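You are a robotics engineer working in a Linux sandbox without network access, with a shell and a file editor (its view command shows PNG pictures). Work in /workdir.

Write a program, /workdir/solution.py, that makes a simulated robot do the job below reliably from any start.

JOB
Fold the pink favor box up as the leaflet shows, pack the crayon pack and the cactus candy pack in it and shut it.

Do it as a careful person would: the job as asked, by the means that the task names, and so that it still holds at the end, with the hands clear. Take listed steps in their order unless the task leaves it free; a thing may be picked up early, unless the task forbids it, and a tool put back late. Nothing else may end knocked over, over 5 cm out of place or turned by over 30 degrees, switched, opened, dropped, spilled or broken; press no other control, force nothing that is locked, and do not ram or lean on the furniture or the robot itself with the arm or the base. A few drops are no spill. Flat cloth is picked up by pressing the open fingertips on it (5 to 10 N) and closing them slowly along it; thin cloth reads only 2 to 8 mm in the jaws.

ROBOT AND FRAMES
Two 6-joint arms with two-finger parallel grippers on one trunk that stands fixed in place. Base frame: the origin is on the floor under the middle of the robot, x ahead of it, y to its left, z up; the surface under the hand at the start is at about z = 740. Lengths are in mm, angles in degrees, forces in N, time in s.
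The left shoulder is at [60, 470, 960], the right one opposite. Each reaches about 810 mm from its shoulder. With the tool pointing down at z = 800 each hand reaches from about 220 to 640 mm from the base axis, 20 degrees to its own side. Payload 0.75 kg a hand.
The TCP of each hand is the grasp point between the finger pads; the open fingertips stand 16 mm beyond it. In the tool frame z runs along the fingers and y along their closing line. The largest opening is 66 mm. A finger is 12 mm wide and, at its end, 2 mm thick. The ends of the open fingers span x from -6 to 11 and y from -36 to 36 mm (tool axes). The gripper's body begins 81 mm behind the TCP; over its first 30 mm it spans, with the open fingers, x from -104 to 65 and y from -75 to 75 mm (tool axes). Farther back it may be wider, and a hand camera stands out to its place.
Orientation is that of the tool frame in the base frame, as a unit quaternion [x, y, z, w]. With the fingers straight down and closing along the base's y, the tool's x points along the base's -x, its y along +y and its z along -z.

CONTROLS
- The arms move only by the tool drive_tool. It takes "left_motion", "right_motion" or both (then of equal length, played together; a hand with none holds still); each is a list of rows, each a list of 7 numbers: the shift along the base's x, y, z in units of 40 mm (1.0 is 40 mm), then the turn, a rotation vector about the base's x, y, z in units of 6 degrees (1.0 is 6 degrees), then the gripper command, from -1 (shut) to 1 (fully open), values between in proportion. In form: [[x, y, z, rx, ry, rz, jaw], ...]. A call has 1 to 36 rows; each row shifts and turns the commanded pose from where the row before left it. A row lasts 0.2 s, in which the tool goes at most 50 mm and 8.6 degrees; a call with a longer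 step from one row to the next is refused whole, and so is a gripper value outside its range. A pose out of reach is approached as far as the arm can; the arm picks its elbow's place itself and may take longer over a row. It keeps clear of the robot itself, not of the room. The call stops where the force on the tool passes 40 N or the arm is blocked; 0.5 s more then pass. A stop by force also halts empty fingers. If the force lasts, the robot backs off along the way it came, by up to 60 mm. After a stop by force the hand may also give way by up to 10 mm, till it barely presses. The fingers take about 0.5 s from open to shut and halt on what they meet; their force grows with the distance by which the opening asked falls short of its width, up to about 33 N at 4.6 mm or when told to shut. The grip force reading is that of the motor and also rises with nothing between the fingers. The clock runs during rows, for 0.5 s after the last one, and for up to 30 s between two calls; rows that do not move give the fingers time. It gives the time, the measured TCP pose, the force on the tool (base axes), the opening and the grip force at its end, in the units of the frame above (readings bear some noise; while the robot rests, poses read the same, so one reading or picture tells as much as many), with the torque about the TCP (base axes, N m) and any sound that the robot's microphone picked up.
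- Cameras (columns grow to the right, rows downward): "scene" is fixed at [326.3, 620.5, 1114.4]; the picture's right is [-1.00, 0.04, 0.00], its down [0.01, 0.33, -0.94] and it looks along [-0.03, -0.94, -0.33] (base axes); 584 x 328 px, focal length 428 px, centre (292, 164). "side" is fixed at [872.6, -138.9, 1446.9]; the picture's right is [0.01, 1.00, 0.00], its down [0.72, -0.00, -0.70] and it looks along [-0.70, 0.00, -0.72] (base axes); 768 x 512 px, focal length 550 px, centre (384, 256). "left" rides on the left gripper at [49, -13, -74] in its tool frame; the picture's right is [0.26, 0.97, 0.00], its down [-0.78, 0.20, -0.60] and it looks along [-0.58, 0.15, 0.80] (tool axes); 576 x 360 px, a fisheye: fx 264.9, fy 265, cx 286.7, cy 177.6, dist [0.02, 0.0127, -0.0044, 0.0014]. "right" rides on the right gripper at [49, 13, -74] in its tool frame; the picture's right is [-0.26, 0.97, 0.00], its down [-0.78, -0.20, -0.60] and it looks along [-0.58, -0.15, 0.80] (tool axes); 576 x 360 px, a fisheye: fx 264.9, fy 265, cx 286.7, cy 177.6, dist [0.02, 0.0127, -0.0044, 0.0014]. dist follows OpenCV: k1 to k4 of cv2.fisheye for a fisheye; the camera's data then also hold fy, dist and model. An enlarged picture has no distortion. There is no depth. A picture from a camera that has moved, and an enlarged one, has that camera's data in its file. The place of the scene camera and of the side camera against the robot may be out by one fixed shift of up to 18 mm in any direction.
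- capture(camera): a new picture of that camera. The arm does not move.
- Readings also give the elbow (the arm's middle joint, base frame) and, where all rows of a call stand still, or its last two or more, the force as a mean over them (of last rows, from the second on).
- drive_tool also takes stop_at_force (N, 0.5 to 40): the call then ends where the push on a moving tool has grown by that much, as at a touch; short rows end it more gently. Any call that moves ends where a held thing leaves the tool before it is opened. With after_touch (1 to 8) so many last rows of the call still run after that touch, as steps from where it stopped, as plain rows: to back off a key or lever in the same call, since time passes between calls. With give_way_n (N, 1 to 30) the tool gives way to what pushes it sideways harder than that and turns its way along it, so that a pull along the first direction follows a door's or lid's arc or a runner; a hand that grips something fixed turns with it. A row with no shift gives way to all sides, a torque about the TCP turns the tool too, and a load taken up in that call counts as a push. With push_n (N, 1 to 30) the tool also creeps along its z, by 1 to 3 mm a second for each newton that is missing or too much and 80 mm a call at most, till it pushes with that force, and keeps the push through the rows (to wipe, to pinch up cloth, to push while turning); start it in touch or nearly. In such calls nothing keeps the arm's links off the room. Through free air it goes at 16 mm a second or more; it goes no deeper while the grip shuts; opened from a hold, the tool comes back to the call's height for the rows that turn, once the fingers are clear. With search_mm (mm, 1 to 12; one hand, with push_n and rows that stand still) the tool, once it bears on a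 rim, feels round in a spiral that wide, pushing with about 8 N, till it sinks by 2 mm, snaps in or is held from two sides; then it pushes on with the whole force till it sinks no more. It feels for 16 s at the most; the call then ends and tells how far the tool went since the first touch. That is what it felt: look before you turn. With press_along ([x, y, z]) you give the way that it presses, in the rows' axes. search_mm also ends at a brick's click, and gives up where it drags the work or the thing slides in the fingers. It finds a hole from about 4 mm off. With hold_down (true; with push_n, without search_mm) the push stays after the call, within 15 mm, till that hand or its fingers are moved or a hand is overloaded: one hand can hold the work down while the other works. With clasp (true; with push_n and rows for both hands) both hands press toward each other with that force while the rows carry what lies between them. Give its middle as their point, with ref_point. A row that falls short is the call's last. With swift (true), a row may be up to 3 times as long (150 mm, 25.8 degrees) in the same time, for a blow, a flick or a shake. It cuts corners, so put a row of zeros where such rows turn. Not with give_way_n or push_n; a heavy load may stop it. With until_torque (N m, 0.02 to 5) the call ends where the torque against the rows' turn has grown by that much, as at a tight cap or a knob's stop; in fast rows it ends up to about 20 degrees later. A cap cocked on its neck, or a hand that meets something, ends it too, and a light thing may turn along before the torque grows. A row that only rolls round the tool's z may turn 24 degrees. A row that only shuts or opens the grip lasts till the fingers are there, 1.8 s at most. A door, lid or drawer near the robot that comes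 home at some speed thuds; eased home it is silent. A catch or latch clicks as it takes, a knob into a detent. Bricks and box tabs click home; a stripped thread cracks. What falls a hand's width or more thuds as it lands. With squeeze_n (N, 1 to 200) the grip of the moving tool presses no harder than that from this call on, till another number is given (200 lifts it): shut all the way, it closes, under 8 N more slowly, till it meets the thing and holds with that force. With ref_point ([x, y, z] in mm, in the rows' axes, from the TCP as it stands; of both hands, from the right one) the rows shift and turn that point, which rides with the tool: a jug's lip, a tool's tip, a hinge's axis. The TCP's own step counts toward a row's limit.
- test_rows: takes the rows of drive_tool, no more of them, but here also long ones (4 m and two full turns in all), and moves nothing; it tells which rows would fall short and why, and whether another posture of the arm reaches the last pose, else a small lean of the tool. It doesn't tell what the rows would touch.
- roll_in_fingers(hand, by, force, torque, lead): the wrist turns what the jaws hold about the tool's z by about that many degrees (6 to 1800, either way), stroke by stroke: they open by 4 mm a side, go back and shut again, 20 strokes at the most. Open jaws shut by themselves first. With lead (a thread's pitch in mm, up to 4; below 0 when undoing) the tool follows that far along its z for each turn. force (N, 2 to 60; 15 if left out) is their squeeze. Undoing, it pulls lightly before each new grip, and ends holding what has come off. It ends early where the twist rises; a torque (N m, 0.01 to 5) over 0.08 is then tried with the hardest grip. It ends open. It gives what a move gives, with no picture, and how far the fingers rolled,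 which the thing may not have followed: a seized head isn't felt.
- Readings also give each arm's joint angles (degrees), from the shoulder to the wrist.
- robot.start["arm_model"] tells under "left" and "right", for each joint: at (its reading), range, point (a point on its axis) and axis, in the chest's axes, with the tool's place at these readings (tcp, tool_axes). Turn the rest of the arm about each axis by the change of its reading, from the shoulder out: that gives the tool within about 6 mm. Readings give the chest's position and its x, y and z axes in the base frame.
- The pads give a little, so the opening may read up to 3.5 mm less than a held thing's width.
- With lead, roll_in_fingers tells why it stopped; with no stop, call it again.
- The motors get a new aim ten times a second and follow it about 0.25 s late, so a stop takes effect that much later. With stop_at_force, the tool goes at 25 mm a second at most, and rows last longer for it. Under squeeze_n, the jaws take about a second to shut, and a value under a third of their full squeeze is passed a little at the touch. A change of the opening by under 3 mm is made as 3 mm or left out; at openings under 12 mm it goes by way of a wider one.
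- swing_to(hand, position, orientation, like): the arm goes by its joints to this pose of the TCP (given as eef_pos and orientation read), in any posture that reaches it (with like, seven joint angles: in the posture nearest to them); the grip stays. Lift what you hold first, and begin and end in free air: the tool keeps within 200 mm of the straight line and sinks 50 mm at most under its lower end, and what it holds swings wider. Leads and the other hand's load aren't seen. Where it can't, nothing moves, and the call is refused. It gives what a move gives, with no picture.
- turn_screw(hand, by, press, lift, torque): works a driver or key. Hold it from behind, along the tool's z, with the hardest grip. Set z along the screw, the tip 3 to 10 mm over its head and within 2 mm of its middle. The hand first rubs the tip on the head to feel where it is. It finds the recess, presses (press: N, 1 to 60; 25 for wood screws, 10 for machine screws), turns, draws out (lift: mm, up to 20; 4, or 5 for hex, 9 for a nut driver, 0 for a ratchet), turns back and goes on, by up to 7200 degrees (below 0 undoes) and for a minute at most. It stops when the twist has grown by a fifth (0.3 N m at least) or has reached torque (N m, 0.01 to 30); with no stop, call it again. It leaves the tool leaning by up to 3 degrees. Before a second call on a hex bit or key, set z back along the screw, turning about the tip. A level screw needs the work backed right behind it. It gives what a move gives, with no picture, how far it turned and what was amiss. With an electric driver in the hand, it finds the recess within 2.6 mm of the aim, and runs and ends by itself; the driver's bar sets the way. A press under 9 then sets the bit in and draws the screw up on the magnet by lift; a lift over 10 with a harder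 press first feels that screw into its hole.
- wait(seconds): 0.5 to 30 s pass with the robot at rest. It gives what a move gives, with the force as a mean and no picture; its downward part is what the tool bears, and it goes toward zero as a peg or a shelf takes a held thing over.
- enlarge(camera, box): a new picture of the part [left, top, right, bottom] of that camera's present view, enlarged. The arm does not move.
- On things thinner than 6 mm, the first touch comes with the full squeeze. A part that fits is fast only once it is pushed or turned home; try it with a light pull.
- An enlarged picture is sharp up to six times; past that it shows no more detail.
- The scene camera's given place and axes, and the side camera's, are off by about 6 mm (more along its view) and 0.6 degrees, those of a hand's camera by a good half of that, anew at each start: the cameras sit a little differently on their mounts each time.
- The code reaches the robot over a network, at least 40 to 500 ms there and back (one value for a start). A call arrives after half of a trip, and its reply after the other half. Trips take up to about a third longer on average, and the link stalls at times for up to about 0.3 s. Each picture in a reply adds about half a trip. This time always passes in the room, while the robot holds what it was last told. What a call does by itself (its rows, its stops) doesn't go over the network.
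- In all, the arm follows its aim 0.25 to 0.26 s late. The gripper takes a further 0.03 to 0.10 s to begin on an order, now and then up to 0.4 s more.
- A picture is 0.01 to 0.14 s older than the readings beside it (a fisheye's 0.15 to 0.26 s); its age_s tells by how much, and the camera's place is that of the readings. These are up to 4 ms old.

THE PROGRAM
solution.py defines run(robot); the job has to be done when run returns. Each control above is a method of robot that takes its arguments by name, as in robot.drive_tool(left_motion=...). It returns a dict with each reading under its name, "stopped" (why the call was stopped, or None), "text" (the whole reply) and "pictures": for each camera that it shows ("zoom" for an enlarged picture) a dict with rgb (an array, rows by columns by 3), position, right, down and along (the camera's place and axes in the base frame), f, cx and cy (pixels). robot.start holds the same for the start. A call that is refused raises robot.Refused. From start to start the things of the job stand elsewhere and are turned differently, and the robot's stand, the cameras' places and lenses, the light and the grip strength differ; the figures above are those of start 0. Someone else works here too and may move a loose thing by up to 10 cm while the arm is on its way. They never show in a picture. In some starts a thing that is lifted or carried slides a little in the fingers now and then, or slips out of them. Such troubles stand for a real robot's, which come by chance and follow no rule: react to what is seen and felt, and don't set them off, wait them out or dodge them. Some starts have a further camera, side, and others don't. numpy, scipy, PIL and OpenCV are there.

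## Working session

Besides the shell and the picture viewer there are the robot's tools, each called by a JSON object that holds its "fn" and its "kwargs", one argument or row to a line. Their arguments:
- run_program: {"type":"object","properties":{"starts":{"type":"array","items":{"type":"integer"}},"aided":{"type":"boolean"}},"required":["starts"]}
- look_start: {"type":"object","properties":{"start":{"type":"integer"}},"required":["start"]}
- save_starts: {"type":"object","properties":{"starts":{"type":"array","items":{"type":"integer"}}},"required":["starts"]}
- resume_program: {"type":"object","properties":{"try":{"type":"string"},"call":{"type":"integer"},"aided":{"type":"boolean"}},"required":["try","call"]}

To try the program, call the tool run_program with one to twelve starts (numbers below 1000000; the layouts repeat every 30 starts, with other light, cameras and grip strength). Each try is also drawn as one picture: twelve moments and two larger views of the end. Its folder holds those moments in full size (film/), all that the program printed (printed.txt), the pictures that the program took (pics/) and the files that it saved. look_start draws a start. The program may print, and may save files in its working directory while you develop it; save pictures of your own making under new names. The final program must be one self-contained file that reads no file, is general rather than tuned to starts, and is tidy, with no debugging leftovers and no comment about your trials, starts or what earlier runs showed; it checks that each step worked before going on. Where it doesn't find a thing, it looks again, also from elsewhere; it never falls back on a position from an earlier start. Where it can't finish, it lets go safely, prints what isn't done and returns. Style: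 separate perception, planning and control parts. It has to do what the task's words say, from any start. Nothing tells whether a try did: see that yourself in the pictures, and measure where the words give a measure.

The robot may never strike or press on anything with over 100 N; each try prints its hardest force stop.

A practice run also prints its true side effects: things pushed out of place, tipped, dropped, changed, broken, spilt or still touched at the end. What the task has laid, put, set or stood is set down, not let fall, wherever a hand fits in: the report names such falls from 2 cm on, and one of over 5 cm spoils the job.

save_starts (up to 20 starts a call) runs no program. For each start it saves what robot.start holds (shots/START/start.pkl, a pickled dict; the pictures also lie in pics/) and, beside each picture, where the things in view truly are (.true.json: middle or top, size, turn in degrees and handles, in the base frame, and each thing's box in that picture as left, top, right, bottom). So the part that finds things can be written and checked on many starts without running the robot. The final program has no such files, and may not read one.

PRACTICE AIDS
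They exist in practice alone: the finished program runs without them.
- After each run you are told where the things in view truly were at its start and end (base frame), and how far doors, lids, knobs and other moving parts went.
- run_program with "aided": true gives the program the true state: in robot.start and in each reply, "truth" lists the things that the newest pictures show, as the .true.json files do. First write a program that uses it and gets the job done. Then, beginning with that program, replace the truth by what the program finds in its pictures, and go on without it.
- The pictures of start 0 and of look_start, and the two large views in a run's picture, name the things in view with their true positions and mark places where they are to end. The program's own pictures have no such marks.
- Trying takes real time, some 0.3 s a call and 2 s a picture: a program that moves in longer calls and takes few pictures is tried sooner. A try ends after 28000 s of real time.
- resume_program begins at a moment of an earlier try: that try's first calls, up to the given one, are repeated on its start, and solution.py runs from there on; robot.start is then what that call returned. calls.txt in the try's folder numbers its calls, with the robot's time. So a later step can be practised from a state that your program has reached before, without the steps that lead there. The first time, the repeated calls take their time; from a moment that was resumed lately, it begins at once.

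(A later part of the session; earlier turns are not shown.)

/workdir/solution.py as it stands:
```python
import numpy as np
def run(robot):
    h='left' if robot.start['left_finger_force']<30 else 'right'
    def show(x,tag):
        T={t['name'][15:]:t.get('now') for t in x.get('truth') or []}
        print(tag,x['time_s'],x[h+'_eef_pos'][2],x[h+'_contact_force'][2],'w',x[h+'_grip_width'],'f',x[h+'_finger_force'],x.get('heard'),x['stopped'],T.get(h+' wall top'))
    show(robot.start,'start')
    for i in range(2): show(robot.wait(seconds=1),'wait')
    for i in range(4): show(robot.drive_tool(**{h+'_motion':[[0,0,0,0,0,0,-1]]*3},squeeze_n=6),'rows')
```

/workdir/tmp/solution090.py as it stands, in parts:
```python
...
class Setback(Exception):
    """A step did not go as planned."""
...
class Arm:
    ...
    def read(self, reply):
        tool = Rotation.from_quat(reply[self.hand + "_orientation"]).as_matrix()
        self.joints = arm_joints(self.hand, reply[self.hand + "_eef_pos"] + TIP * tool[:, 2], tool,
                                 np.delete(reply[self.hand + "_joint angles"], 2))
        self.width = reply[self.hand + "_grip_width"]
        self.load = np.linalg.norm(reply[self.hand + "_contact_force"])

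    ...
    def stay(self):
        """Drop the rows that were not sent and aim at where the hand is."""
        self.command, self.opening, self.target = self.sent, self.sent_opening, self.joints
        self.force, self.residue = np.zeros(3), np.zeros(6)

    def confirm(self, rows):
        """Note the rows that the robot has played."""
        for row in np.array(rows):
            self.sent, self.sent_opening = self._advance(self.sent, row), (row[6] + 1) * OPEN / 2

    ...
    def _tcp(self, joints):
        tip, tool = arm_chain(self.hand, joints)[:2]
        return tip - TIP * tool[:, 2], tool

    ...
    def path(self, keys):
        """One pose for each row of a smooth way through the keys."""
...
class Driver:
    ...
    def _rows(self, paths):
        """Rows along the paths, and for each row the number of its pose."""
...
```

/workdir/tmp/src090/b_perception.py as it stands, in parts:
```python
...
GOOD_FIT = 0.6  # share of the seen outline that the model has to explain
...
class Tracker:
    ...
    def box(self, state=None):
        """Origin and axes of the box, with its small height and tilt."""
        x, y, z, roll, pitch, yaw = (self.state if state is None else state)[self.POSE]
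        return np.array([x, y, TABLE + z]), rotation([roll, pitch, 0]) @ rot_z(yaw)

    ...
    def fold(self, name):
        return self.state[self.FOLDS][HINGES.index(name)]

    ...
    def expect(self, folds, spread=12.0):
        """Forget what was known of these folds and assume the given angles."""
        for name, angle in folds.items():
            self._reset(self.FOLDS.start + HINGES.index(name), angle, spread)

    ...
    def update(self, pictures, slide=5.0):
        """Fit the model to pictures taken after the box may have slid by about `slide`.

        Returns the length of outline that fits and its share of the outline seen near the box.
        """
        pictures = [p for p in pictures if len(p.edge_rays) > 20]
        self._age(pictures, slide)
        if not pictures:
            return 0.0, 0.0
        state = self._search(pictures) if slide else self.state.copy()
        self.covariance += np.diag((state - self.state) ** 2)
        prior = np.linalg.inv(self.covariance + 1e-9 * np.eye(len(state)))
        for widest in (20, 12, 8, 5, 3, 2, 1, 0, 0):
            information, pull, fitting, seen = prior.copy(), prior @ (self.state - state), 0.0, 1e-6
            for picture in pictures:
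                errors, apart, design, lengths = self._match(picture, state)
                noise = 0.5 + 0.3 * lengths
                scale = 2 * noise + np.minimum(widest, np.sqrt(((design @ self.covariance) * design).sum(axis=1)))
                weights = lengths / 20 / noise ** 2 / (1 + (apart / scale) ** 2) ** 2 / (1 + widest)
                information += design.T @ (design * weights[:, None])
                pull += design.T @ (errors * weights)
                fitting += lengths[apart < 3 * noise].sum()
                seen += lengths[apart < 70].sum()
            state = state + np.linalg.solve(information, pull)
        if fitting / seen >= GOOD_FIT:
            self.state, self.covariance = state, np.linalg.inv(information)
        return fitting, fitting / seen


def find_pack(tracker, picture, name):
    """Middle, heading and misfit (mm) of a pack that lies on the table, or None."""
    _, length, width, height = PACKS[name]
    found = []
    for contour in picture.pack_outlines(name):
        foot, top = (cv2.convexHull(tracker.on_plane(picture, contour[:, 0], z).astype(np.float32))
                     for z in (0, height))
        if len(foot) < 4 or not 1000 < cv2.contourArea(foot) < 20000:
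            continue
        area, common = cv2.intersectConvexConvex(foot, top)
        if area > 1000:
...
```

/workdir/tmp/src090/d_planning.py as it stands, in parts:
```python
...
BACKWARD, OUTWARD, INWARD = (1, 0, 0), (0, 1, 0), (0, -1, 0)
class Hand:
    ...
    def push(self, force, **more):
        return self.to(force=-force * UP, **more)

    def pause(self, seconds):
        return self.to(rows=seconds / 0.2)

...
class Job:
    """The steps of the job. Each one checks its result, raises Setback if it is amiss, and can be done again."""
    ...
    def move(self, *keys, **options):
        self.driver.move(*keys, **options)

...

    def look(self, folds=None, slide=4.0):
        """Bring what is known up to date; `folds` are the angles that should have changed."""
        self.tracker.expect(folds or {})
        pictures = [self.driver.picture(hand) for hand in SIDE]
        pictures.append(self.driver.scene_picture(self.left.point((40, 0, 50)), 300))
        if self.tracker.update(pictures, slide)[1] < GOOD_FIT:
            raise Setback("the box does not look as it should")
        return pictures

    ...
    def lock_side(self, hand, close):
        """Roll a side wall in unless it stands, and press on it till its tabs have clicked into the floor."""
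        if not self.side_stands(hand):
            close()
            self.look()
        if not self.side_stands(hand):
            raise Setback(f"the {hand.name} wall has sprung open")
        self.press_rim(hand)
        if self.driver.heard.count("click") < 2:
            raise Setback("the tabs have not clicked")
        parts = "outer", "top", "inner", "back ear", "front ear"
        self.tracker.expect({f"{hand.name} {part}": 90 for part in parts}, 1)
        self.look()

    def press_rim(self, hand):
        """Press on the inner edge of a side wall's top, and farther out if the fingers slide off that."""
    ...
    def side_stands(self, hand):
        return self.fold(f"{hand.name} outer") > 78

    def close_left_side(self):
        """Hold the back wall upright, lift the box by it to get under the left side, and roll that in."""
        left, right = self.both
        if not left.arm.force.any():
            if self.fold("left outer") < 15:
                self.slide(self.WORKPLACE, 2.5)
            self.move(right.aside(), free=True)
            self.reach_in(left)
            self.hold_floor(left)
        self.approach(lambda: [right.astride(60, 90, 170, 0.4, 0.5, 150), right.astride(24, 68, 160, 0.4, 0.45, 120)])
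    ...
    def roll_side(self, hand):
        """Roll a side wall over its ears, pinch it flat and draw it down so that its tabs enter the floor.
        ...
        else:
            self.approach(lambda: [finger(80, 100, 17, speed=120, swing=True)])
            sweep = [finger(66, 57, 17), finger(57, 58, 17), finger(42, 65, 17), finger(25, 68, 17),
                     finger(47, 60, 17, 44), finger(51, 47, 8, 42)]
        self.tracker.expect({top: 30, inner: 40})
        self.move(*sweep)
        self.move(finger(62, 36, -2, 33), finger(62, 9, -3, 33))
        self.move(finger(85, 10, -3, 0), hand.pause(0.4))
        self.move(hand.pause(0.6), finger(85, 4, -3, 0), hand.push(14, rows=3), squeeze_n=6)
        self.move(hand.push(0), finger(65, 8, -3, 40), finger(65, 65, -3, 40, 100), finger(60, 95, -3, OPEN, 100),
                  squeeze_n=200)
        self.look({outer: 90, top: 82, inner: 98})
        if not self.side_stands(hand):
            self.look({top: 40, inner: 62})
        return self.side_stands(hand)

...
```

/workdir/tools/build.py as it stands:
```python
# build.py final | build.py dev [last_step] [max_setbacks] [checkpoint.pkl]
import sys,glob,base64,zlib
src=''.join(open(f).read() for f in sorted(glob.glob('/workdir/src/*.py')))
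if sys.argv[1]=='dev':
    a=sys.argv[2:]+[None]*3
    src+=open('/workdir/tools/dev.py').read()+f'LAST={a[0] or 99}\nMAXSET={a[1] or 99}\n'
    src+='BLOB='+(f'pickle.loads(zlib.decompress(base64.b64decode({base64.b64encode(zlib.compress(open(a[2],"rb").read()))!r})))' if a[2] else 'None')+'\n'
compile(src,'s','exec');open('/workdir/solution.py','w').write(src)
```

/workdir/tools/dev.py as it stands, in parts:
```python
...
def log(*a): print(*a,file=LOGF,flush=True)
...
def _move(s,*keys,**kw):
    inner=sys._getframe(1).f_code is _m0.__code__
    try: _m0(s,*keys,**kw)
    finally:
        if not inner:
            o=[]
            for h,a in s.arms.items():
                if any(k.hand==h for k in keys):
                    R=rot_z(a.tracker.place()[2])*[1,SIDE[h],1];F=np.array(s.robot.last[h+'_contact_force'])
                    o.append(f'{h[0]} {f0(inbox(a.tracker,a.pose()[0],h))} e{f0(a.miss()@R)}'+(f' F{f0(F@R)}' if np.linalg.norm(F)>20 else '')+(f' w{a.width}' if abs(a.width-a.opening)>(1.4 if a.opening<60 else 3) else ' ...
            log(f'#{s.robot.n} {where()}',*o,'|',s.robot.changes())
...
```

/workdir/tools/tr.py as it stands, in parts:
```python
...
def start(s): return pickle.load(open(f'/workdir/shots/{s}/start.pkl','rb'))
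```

{"fn": "resume_program", "kwargs": {
  "try": "090_start2415",
  "call": 222,
  "aided": true
}}

```text
start 2415: the program ran to its end; ended at 441 s after 6 calls; force stops 0; side effects: favor box back is still touched; favor box right back ear is still touched; favor box left side is still touched; favor box left inner is still touched; picture: runs/094_start2415/film.png
truly, at the start (base frame, mm): pink favor box middle [387.0, 31.0, 741.0], turned -64.0 degrees; crayon pack middle [362.0, 348.0, 749.0], turned 52.0 degrees; pink favor box inside top [391.0, 33.0, 743.0], turned -64.0 degrees; cactus candy pack middle [468.0, -226.0, 750.0], turned 151.0 degrees; pink favor box left inner wall middle [311.0, 191.0, 741.0], turned to 0.0 degrees (shut 90.0, open 0.0); pink favor box left wall top middle [324.0, 163.0, 741.0], turned to 0.0 degrees (shut 90.0, open 0.0); pink favor box left outer wall middle [337.0, 135.0, 741.0], turned to -0.0 degrees (shut 90.0, open 0.0); pink favor box left back ear middle [414.0, 165.0, 741.0], turned to 0.0 degrees (shut 90.0, open 0.0); pink favor box right front ear middle [360.0, -104.0, 741.0], turned to -0.0 degrees (shut 90.0, open 0.0); pink favor box left front ear middle [265.0, 94.0, 741.0], turned to -0.0 degrees (shut 90.0, open 0.0); pink favor box left lid wing middle [496.0, 191.0, 741.0], turned to 0.0 degrees (shut 90.0, open 0.0); pink favor box right outer wall middle [437.0, -74.0, 741.0], turned to -0.0 degrees (shut 90.0, open 0.0); pink favor box front wall middle [312.0, -5.0, 741.0], turned to 0.0 degrees (shut 90.0, open 0.0); pink favor box right wall top middle [451.0, -102.0, 741.0], turned to 0.0 degrees (shut 90.0, open 0.0); pink favor box right inner wall middle [464.0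, -129.0, 741.0], turned to 0.0 degrees (shut 90.0, open 0.0); pink favor box back wall middle [463.0, 67.0, 741.0], turned to -0.0 degrees (shut 90.0, open 0.0)
truly, at the end (base frame, mm): pink favor box middle [370.0, 7.0, 741.0], turned -92.0 degrees; crayon pack middle [486.0, 400.0, 749.0], turned 31.0 degrees; pink favor box inside top [374.0, 6.0, 743.0], turned -92.0 degrees; cactus candy pack middle [505.0, -374.0, 750.0], turned 153.0 degrees; pink favor box left inner wall middle [372.0, 88.0, 771.0], turned to 104.6 degrees (shut 90.0, open 0.0); pink favor box left outer wall middle [373.0, 95.0, 769.0], turned to 90.3 degrees (shut 90.0, open 0.0); pink favor box right back ear middle [423.0, -55.0, 768.0], turned to 172.0 degrees (shut 90.0, open 0.0); pink favor box left wall top middle [372.0, 91.0, 797.0], turned to 75.7 degrees (shut 90.0, open 0.0); pink favor box left front ear middle [340.0, 93.0, 769.0], turned to 89.8 degrees (shut 90.0, open 0.0); pink favor box left back ear middle [406.0, 91.0, 769.0], turned to 89.8 degrees (shut 90.0, open 0.0); pink favor box right lid wing middle [425.0, -91.0, 853.0], turned to 16.7 degrees (shut 90.0, open 0.0); pink favor box back wall middle [428.0, 5.0, 769.0], turned to 87.1 degrees (shut 90.0, open 0.0); pink favor box right outer wall middle [367.0, -109.0, 742.0], turned to 1.0 degrees (shut 90.0, open 0.0); pink favor box right front ear middle [335.0, -76.0, 769.0], turned to 92.7 degrees (shut 90.0, open 0.0); pink favor box right wall top middle [366.0, -140.0, 743.0], turned to 0.1 degrees (shut 90.0, open 0.0); pink favor box lid middle [433.0, 5.0, 851.0], turned to -1.3 degrees (shut 90.0, open 0.0)
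truly, parts that move: pink favor box left inner wall turns from 90 (shut) to 0 (open) degrees: 0 at the start, 0 to 109.5 on the way, 104.6 at the end; pink favor box left wall top turns from 90 (shut) to 0 (open) degrees: 0 at the start, 0 to 75.7 on the way, 75.7 at the end; pink favor box left outer wall turns from 90 (shut) to 0 (open) degrees: -0 at the start, -0 to 90.3 on the way, 90.3 at the end; pink favor box left back ear turns from 90 (shut) to 0 (open) degrees: 0 at the start, 0 to 89.8 on the way, 89.8 at the end; pink favor box right front ear turns from 90 (shut) to 0 (open) degrees: -0 at the start, -0 to 92.7 on the way, 92.7 at the end; pink favor box left front ear turns from 90 (shut) to 0 (open) degrees: -0 at the start, -0 to 89.8 on the way, 89.8 at the end; pink favor box left lid wing turns from 90 (shut) to 0 (open) degrees: 0 at the start, 0 to 0 on the way, 0 at the end; pink favor box right outer wall turns from 90 (shut) to 0 (open) degrees: -0 at the start, -0 to 1 on the way, 1 at the end
start 431.9 770.4 20.4 w 8.5 f 21.4 None None 70.6
wait 433.7 770.3 19.5 w 8.6 f 21.7 None None 71.6
wait 435.6 770.2 20.2 w 8.6 f 22.0 None None 72.6
rows 436.9 770.1 20.5 w 8.6 f 21.4 None None 73.3
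rows 438.3 770.0 19.8 w 8.6 f 22.2 None None 74.0
rows 439.8 769.9 19.7 w 8.6 f 22.4 None None 74.8
rows 441.2 770.1 19.0 w 8.6 f 21.8 None None 75.6
```

```bash
cd /workdir
grep -n "\.update(\|self.look(" src/*.py | grep -v "self.look()" | cut -c1-150; ls runs/091_start24*/ck*
python3 - <<'E'
def sub(f,a,b):
    s=open(f).read(); assert s.count(a)==1,(a,s.count(a)); open(f,'w').write(s.replace(a,b))
P,D='src/b_perception.py','src/d_planning.py'
sub(P,'''        return fitting, fitting / seen

''','''        return fitting, fitting / seen

    def update_from_best(self, guesses, pictures, slide):
        """Update from that guess at the folds which fits the most outline, and return the share that fits."""
        state, covariance, seen_at, fits = self.state, self.covariance, self.seen_at, []
        for folds in guesses:
            self.state, self.covariance, self.seen_at = state.copy(), covariance.copy(), dict(seen_at)
            self.expect(folds)
            fits.append((*self.update(pictures, slide), self.state, self.covariance))
        _, share, self.state, self.covariance = max(fits, key=lambda fit: fit[0])
        return share

''')
sub(D,'''    def look(self, folds=None, slide=4.0):
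        """Bring what is known up to date; `folds` are the angles that should have changed."""
        self.tracker.expect(folds or {})
''','''    def look(self, folds=None, slide=4.0, or_else=()):
        """Bring what is known up to date; `folds` are the angles that should have changed, `or_else` other outcomes."""
''')
sub(D,'''        if self.tracker.update(pictures, slide)[1] < GOOD_FIT:
''','''        if self.tracker.update_from_best([folds or {}, *or_else], pictures, slide) < GOOD_FIT:
''')
sub(D,'''        """Roll a side wall in unless it stands, and press on it till its tabs have clicked into the floor."""
        if not self.side_stands(hand):
            close()
            self.look()
        if not self.side_stands(hand):
            raise Setback(f"the {hand.name} wall has sprung open")
        self.press_rim(hand)
        if self.driver.heard.count("click") < 2:
            raise Setback("the tabs have not clicked")
''','''        """Roll a side wall in till its tabs have clicked into the floor, and press it home."""
        if not self.side_stands(hand):
            close()
            self.look_at_side(hand)
        elif not self.tabs_clicked():
            self.roll_side(hand)
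        if not (self.side_stands(hand) and self.tabs_clicked()):
            raise Setback(f"the {hand.name} wall has not locked")
        self.press_rim(hand)
''')
sub(D,'''        return self.fold(f"{hand.name} outer") > 78
''','''        return self.fold(f"{hand.name} outer") > 78

    def tabs_clicked(self):
        return self.driver.heard.count("click") >= 2

    def look_at_side(self, hand):
        """Unless its tabs have clicked, a side wall may have sprung open, and the back wall with it."""
        names = [f"{hand.name} {part}" for part in ("outer", "top", "inner")]
        standing, sprung = dict(zip(names, (90, 82, 98))), dict(zip(names, (50, 45, 60)))
        self.look(standing, or_else=() if self.tabs_clicked() else (sprung, {**sprung, "back": 48}))
''')
sub(D,'''        self.move(hand.pause(0.6), finger(85, 4, -3, 0), hand.push(14, rows=3), squeeze_n=6)
''','''        for attempt in range(3):
            if attempt:  # a grip that has not eased can't slide down; one that shuts anew keeps to the limit
                self.move(hand.push(0), finger(76, 10, -3, 16))
                self.move(finger(85, 12, -3, 0), hand.pause(0.8))
            self.move(hand.pause(0.6), finger(85, 4, -3, 0), hand.push(14, rows=3), squeeze_n=6)
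            if self.tabs_clicked():
                break
''')
sub(D,'''        self.look({outer: 90, top: 82, inner: 98})
        if not self.side_stands(hand):
            self.look({top: 40, inner: 62})
''','''        self.look_at_side(hand)
''')
sub('tools/dev.py',"f' w{a.width}' if","f' w{a.width}/{s.robot.last[h+\"_finger_force\"]:.0f}' if")
E
cat > tmp/stuck.py <<'E'

def stuck(job):
    spy=job.driver.robot; real=spy.r.start
    hand=job.left if real['left_finger_force']<30 else job.right
    job.tracker.state[[0,1,5]]=spy.box()+((6,-7,-1.5) if hand is job.left else (0,4,1))
    for a in job.driver.arms.values():
        a.read(real); a.sent=a._tcp(a.joints); a.sent_opening=0; a.stay()
    def finger(out, up, lean, opening=OPEN, speed=40, **more):
        return hand.finger((0, out, up), (lean, 0, 180, -10), opening, OUTWARD, speed, **more)
    rows,_=job.driver._rows({hand.name:hand.arm.path([finger(62,9,-3,33),finger(85,10,-3,0),finger(85,4,-3,0),hand.push(14,rows=3)])})
    hand.arm.confirm(rows[hand.name]); job.driver.heard=''
    for attempt in range(2):
        job.move(hand.push(0), finger(76, 10, -3, 16))
        job.move(finger(85, 12, -3, 0), hand.pause(0.8))
        job.move(hand.pause(0.6), finger(85, 4, -3, 0), hand.push(14, rows=3), squeeze_n=6)
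        if job.tabs_clicked(): break
Job.steps=lambda job:[('x',stuck,job)]
E
python3 tools/build.py dev 99 0 $(ls runs/091_start2415/ck* | tail -3 | head -1); cat tmp/stuck.py >> solution.py
```

```text
src/a_geometry.py:166:        panels.update({
src/b_perception.py:297:            fits.append((self.update(pictures, 0)[1], self.state, self.covariance))
src/b_perception.py:322:        steps.update({i: 10 for i in range(self.FOLDS.start, self.FOLDS.stop) if spread[i] > 7})
src/d_planning.py:133:        if self.tracker.update(pictures, slide)[1] < GOOD_FIT:
src/d_planning.py:141:            self.look(folds)
src/d_planning.py:177:        self.look({name: angle for name, angle in self.tracker.folds().items()
src/d_planning.py:206:                views = self.look(slide=0.3)
src/d_planning.py:374:        self.look({"right wing": 14})
src/d_planning.py:407:        self.look({"front": 8, "back": 38, "lid": 0}, slide=10)
src/d_planning.py:445:        self.look({"front": 87, "left front ear": -12, "right front ear": -12})
src/d_planning.py:546:            self.look({"left outer": self.fold("left outer"), "back": 87, "right back ear": 170})
src/d_planning.py:560:        self.look({"back": 87, "right back ear": 170})
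src/d_planning.py:587:            self.look({"back": 87})
src/d_planning.py:689:        self.look({outer: 90, top: 82, inner: 98})
src/d_planning.py:691:            self.look({top: 40, inner: 62})
src/d_planning.py:735:                    self.look({wing: angle}, slide=10)
src/d_planning.py:741:            self.look({wing: 45}, slide=10)
src/d_planning.py:746:        self.look({f"{hand.name} wing": 170 if hand.holds_two_layers() else 10}, slide=10)
src/d_planning.py:788:        self.look({"lid": 48})
src/d_planning.py:793:        self.look({"lid": 68, "tuck": 103}, slide=10)
src/d_planning.py:802:        self.look({"lid": 90, "tuck": 90, "left wing": 100})
src/d_planning.py:809:        self.look({"left wing": 100, "right wing": 100})
runs/091_start2415/ck000.pkl
runs/091_start2415/ck022.pkl
runs/091_start2415/ck040.pkl
runs/091_start2415/ck061.pkl
runs/091_start2415/ck077.pkl
runs/091_start2415/ck098.pkl
runs/091_start2415/ck133.pkl
runs/091_start2415/ck160.pkl
runs/091_start2415/ck183.pkl
runs/091_start2415/ck250.pkl
runs/091_start2415/ck293.pkl
runs/091_start2424/ck000.pkl
runs/091_start2424/ck022.pkl
runs/091_start2424/ck039.pkl
runs/091_start2424/ck062.pkl
runs/091_start2424/ck078.pkl
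runs/091_start2424/ck099.pkl
runs/091_start2424/ck136.pkl
runs/091_start2424/ck159.pkl
runs/091_start2424/ck182.pkl
runs/091_start2424/ck238.pkl
runs/091_start2424/ck281.pkl
```

{"fn": "resume_program", "kwargs": {
  "try": "090_start2415",
  "call": 222,
  "aided": true
}}

```text
start 2415: the program ran to its end; ended at 440 s after 3 calls; force stops 0; side effects: favor box back is still touched; favor box right back ear is still touched; favor box left side is still touched; favor box left inner is still touched; favor box right dust is still touched; picture: runs/095_start2415/film.png
truly, at the start (base frame, mm): pink favor box middle [387.0, 31.0, 741.0], turned -64.0 degrees; crayon pack middle [362.0, 348.0, 749.0], turned 52.0 degrees; pink favor box inside top [391.0, 33.0, 743.0], turned -64.0 degrees; cactus candy pack middle [468.0, -226.0, 750.0], turned 151.0 degrees; pink favor box left inner wall middle [311.0, 191.0, 741.0], turned to 0.0 degrees (shut 90.0, open 0.0); pink favor box left wall top middle [324.0, 163.0, 741.0], turned to 0.0 degrees (shut 90.0, open 0.0); pink favor box left outer wall middle [337.0, 135.0, 741.0], turned to -0.0 degrees (shut 90.0, open 0.0); pink favor box left back ear middle [414.0, 165.0, 741.0], turned to 0.0 degrees (shut 90.0, open 0.0); pink favor box right front ear middle [360.0, -104.0, 741.0], turned to -0.0 degrees (shut 90.0, open 0.0); pink favor box left front ear middle [265.0, 94.0, 741.0], turned to -0.0 degrees (shut 90.0, open 0.0); pink favor box left lid wing middle [496.0, 191.0, 741.0], turned to 0.0 degrees (shut 90.0, open 0.0); pink favor box right outer wall middle [437.0, -74.0, 741.0], turned to -0.0 degrees (shut 90.0, open 0.0); pink favor box front wall middle [312.0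, -5.0, 741.0], turned to 0.0 degrees (shut 90.0, open 0.0); pink favor box right wall top middle [451.0, -102.0, 741.0], turned to 0.0 degrees (shut 90.0, open 0.0); pink favor box right inner wall middle [464.0, -129.0, 741.0], turned to 0.0 degrees (shut 90.0, open 0.0); pink favor box back wall middle [463.0, 67.0, 741.0], turned to -0.0 degrees (shut 90.0, open 0.0)
truly, at the end (base frame, mm): pink favor box middle [369.0, 8.0, 741.0], turned -92.0 degrees; crayon pack middle [486.0, 400.0, 749.0], turned 31.0 degrees; pink favor box inside top [373.0, 8.0, 743.0], turned -92.0 degrees; cactus candy pack middle [505.0, -374.0, 750.0], turned 153.0 degrees; pink favor box left outer wall middle [371.0, 96.0, 769.0], turned to 90.4 degrees (shut 90.0, open 0.0); pink favor box left inner wall middle [371.0, 90.0, 771.0], turned to 100.8 degrees (shut 90.0, open 0.0); pink favor box right back ear middle [421.0, -54.0, 768.0], turned to 172.0 degrees (shut 90.0, open 0.0); pink favor box left wall top middle [371.0, 92.0, 797.0], turned to 79.6 degrees (shut 90.0, open 0.0); pink favor box left front ear middle [339.0, 94.0, 769.0], turned to 90.0 degrees (shut 90.0, open 0.0); pink favor box left back ear middle [404.0, 92.0, 769.0], turned to 90.0 degrees (shut 90.0, open 0.0); pink favor box right lid wing middle [423.0, -90.0, 853.0], turned to 16.6 degrees (shut 90.0, open 0.0); pink favor box back wall middle [427.0, 6.0, 769.0], turned to 87.5 degrees (shut 90.0, open 0.0); pink favor box right outer wall middle [366.0, -108.0, 742.0], turned to 0.9 degrees (shut 90.0, open 0.0); pink favor box right front ear middle [334.0, -75.0, 769.0], turned to 92.7 degrees (shut 90.0, open 0.0); pink favor box right wall top middle [365.0, -139.0, 742.0], turned to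 0.1 degrees (shut 90.0, open 0.0); pink favor box front wall middle [311.0, 9.0, 769.0], turned to 88.0 degrees (shut 90.0, open 0.0)
truly, parts that move: pink favor box left inner wall turns from 90 (shut) to 0 (open) degrees: 0 at the start, 0 to 109.5 on the way, 100.8 at the end; pink favor box left wall top turns from 90 (shut) to 0 (open) degrees: 0 at the start, 0 to 79.6 on the way, 79.6 at the end; pink favor box left outer wall turns from 90 (shut) to 0 (open) degrees: -0 at the start, -0 to 90.4 on the way, 90.4 at the end; pink favor box left back ear turns from 90 (shut) to 0 (open) degrees: 0 at the start, 0 to 90 on the way, 90 at the end; pink favor box right front ear turns from 90 (shut) to 0 (open) degrees: -0 at the start, -0 to 92.7 on the way, 92.7 at the end; pink favor box left front ear turns from 90 (shut) to 0 (open) degrees: -0 at the start, -0 to 90 on the way, 90 at the end; pink favor box left lid wing turns from 90 (shut) to 0 (open) degrees: 0 at the start, 0 to 0 on the way, 0 at the end; pink favor box right outer wall turns from 90 (shut) to 0 (open) degrees: -0 at the start, -0 to 1 on the way, 0.9 at the end
```

```bash
cd /workdir && cat runs/095_start2415/log.txt | cut -c1-200; python3 tools/build.py dev 99 0 runs/091_start2424/ck238.pkl; cat tmp/stuck.py >> solution.py
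```

```text
#184 stuck+11 l -1,86,11 e-1,2,1 | B=87 lfe=90 lbe=90 lo=90 lt=76 li=103 rfe=93 rbe=172 rw=17 box=370,7,-2 cra=486,400,749,31,0 cac=505,-374,750,153,0
#185 stuck+12 l -3,85,12 e-3,0,0 w9.0/12 | F=88
  !! {'heard': 'click, click'}
#186 stuck+13 l -2,86,10 e-2,1,6 w9.0/11 | lt=80 li=101
END t=440 real=24 
```

{"fn": "resume_program", "kwargs": {
  "try": "090_start2424",
  "call": 267,
  "aided": true
}}

```text
start 2424: the program ran to its end; ended at 580 s after 3 calls; force stops 0; side effects: favor box right side is still touched; favor box right inner is still touched; favor box left side is still touched; favor box left inner is still touched; picture: runs/096_start2424/film.png
truly, at the start (base frame, mm): pink favor box middle [339.0, -63.0, 741.0], turned -66.0 degrees; crayon pack middle [383.0, 140.0, 749.0], turned 19.0 degrees; pink favor box inside top [343.0, -61.0, 743.0], turned -66.0 degrees; cactus candy pack middle [452.0, -317.0, 750.0], turned 180.0 degrees; pink favor box right inner wall middle [411.0, -225.0, 741.0], turned to 0.0 degrees (shut 90.0, open 0.0); pink favor box right wall top middle [399.0, -197.0, 741.0], turned to 0.0 degrees (shut 90.0, open 0.0); pink favor box left outer wall middle [293.0, 43.0, 741.0], turned to -0.0 degrees (shut 90.0, open 0.0); pink favor box left wall top middle [280.0, 71.0, 741.0], turned to 0.0 degrees (shut 90.0, open 0.0); pink favor box right outer wall middle [386.0, -169.0, 741.0], turned to -0.0 degrees (shut 90.0, open 0.0); pink favor box left inner wall middle [268.0, 99.0, 741.0], turned to 0.0 degrees (shut 90.0, open 0.0); pink favor box left back ear middle [371.0, 71.0, 741.0], turned to 0.0 degrees (shut 90.0, open 0.0); pink favor box left front ear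 middle [219.0, 4.0, 741.0], turned to -0.0 degrees (shut 90.0, open 0.0); pink favor box right back ear middle [459.0, -130.0, 741.0], turned to 0.0 degrees (shut 90.0, open 0.0); pink favor box right front ear middle [308.0, -197.0, 741.0], turned to -0.0 degrees (shut 90.0, open 0.0); favor box leaflet middle [721.0, -155.0, 873.0], turned -95.0 degrees; pink favor box back wall middle [416.0, -29.0, 741.0], turned to -0.0 degrees (shut 90.0, open 0.0)
truly, at the end (base frame, mm): pink favor box middle [383.0, 7.0, 741.0], turned -89.0 degrees; crayon pack middle [506.0, 382.0, 749.0], turned 30.0 degrees; pink favor box inside top [387.0, 7.0, 743.0], turned -89.0 degrees; cactus candy pack middle [497.0, -390.0, 750.0], turned 149.0 degrees; pink favor box right outer wall middle [385.0, -81.0, 769.0], turned to 90.3 degrees (shut 90.0, open 0.0); pink favor box right inner wall middle [385.0, -75.0, 771.0], turned to 100.5 degrees (shut 90.0, open 0.0); pink favor box left wall top middle [381.0, 91.0, 796.0], turned to 93.9 degrees (shut 90.0, open 0.0); pink favor box left outer wall middle [381.0, 95.0, 769.0], turned to 90.4 degrees (shut 90.0, open 0.0); pink favor box left inner wall middle [381.0, 88.0, 769.0], turned to 86.6 degrees (shut 90.0, open 0.0); pink favor box left front ear middle [349.0, 91.0, 768.0], turned to 90.0 degrees (shut 90.0, open 0.0); pink favor box right back ear middle [417.0, -77.0, 768.0], turned to 89.8 degrees (shut 90.0, open 0.0); pink favor box right wall top middle [385.0, -78.0, 797.0], turned to 79.9 degrees (shut 90.0, open 0.0); pink favor box left back ear middle [413.0, 93.0, 768.0], turned to 90.0 degrees (shut 90.0, open 0.0); pink favor box left lid wing middle [441.0, 105.0, 853.0], turned to 0.1 degrees (shut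 90.0, open 0.0); pink favor box front wall middle [326.0, 6.0, 769.0], turned to 88.6 degrees (shut 90.0, open 0.0); pink favor box back wall middle [440.0, 8.0, 769.0], turned to 88.6 degrees (shut 90.0, open 0.0)
truly, parts that move: pink favor box right inner wall turns from 90 (shut) to 0 (open) degrees: 0 at the start, 0 to 108.8 on the way, 100.5 at the end; pink favor box right wall top turns from 90 (shut) to 0 (open) degrees: 0 at the start, 0 to 79.9 on the way, 79.9 at the end; pink favor box left outer wall turns from 90 (shut) to 0 (open) degrees: -0 at the start, -0 to 90.5 on the way, 90.4 at the end; pink favor box left wall top turns from 90 (shut) to 0 (open) degrees: 0 at the start, 0 to 93.9 on the way, 93.9 at the end; pink favor box right outer wall turns from 90 (shut) to 0 (open) degrees: -0 at the start, -0 to 90.4 on the way, 90.3 at the end; pink favor box left inner wall turns from 90 (shut) to 0 (open) degrees: 0 at the start, 0 to 86.6 on the way, 86.6 at the end; pink favor box left back ear turns from 90 (shut) to 0 (open) degrees: 0 at the start, 0 to 90 on the way, 90 at the end; pink favor box left front ear turns from 90 (shut) to 0 (open) degrees: -0 at the start, -0 to 90 on the way, 90 at the end
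```

```bash
cd /workdir && cat runs/096_start2424/log.txt | cut -c1-200
```

```text
#239 stuck+11 r -2,87,11 e-2,3,1 | F=88 B=88 lfe=90 lbe=90 lo=90 lt=94 li=87 rbe=90 ro=90 rt=75 ri=104 box=384,8,2 cra=506,382,749,30,0 cac=497,-390,750,149,0
#240 stuck+12 r -3,86,12 e-3,1,0 w9.2/8 | 
  !! {'heard': 'click, click'}
#241 stuck+13 r -4,86,4 e-4,1,0 w9.7/7 | rt=80 ri=100
END t=580 real=24 
```

```bash
cd /workdir
cat > tmp/fault3.py <<'E'

_roll,_jm=Job.roll_side,Job.move
DONE=set();MODE=[None]
def _fmove(job,*keys,**o):
    f=sys._getframe(1)
    if MODE[0] and f.f_code is _roll.__code__:
        if 'attempt' in f.f_locals and o.get('squeeze_n')!=200: return
        if MODE[0]=='sprung' and keys[0].opening==0: return
    job.driver.move(*keys,**o)
_fmove.__code__=_fmove.__code__.replace(co_name='move')
Job.move=_fmove
def froll(job,hand):
    if hand.name in DONE: return _roll(job,hand)
    DONE.add(hand.name)
    MODE[0]=('sprung','unlocked')[(int(job.driver.robot.start['left_eef_pos'][0])+(hand is job.left))%2]; log('  INJECT',hand.name,MODE[0])
    try: _roll(job,hand)
    finally: MODE[0]=None
    job.tracker.expect({hand.name+' outer':90},1); job.tracker.expect({hand.name+' top':82,hand.name+' inner':98})
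    return True
Job.roll_side=froll
E
python3 tools/build.py dev 9 6; cat tmp/fault3.py >> solution.py
```

```text
(no output)
```

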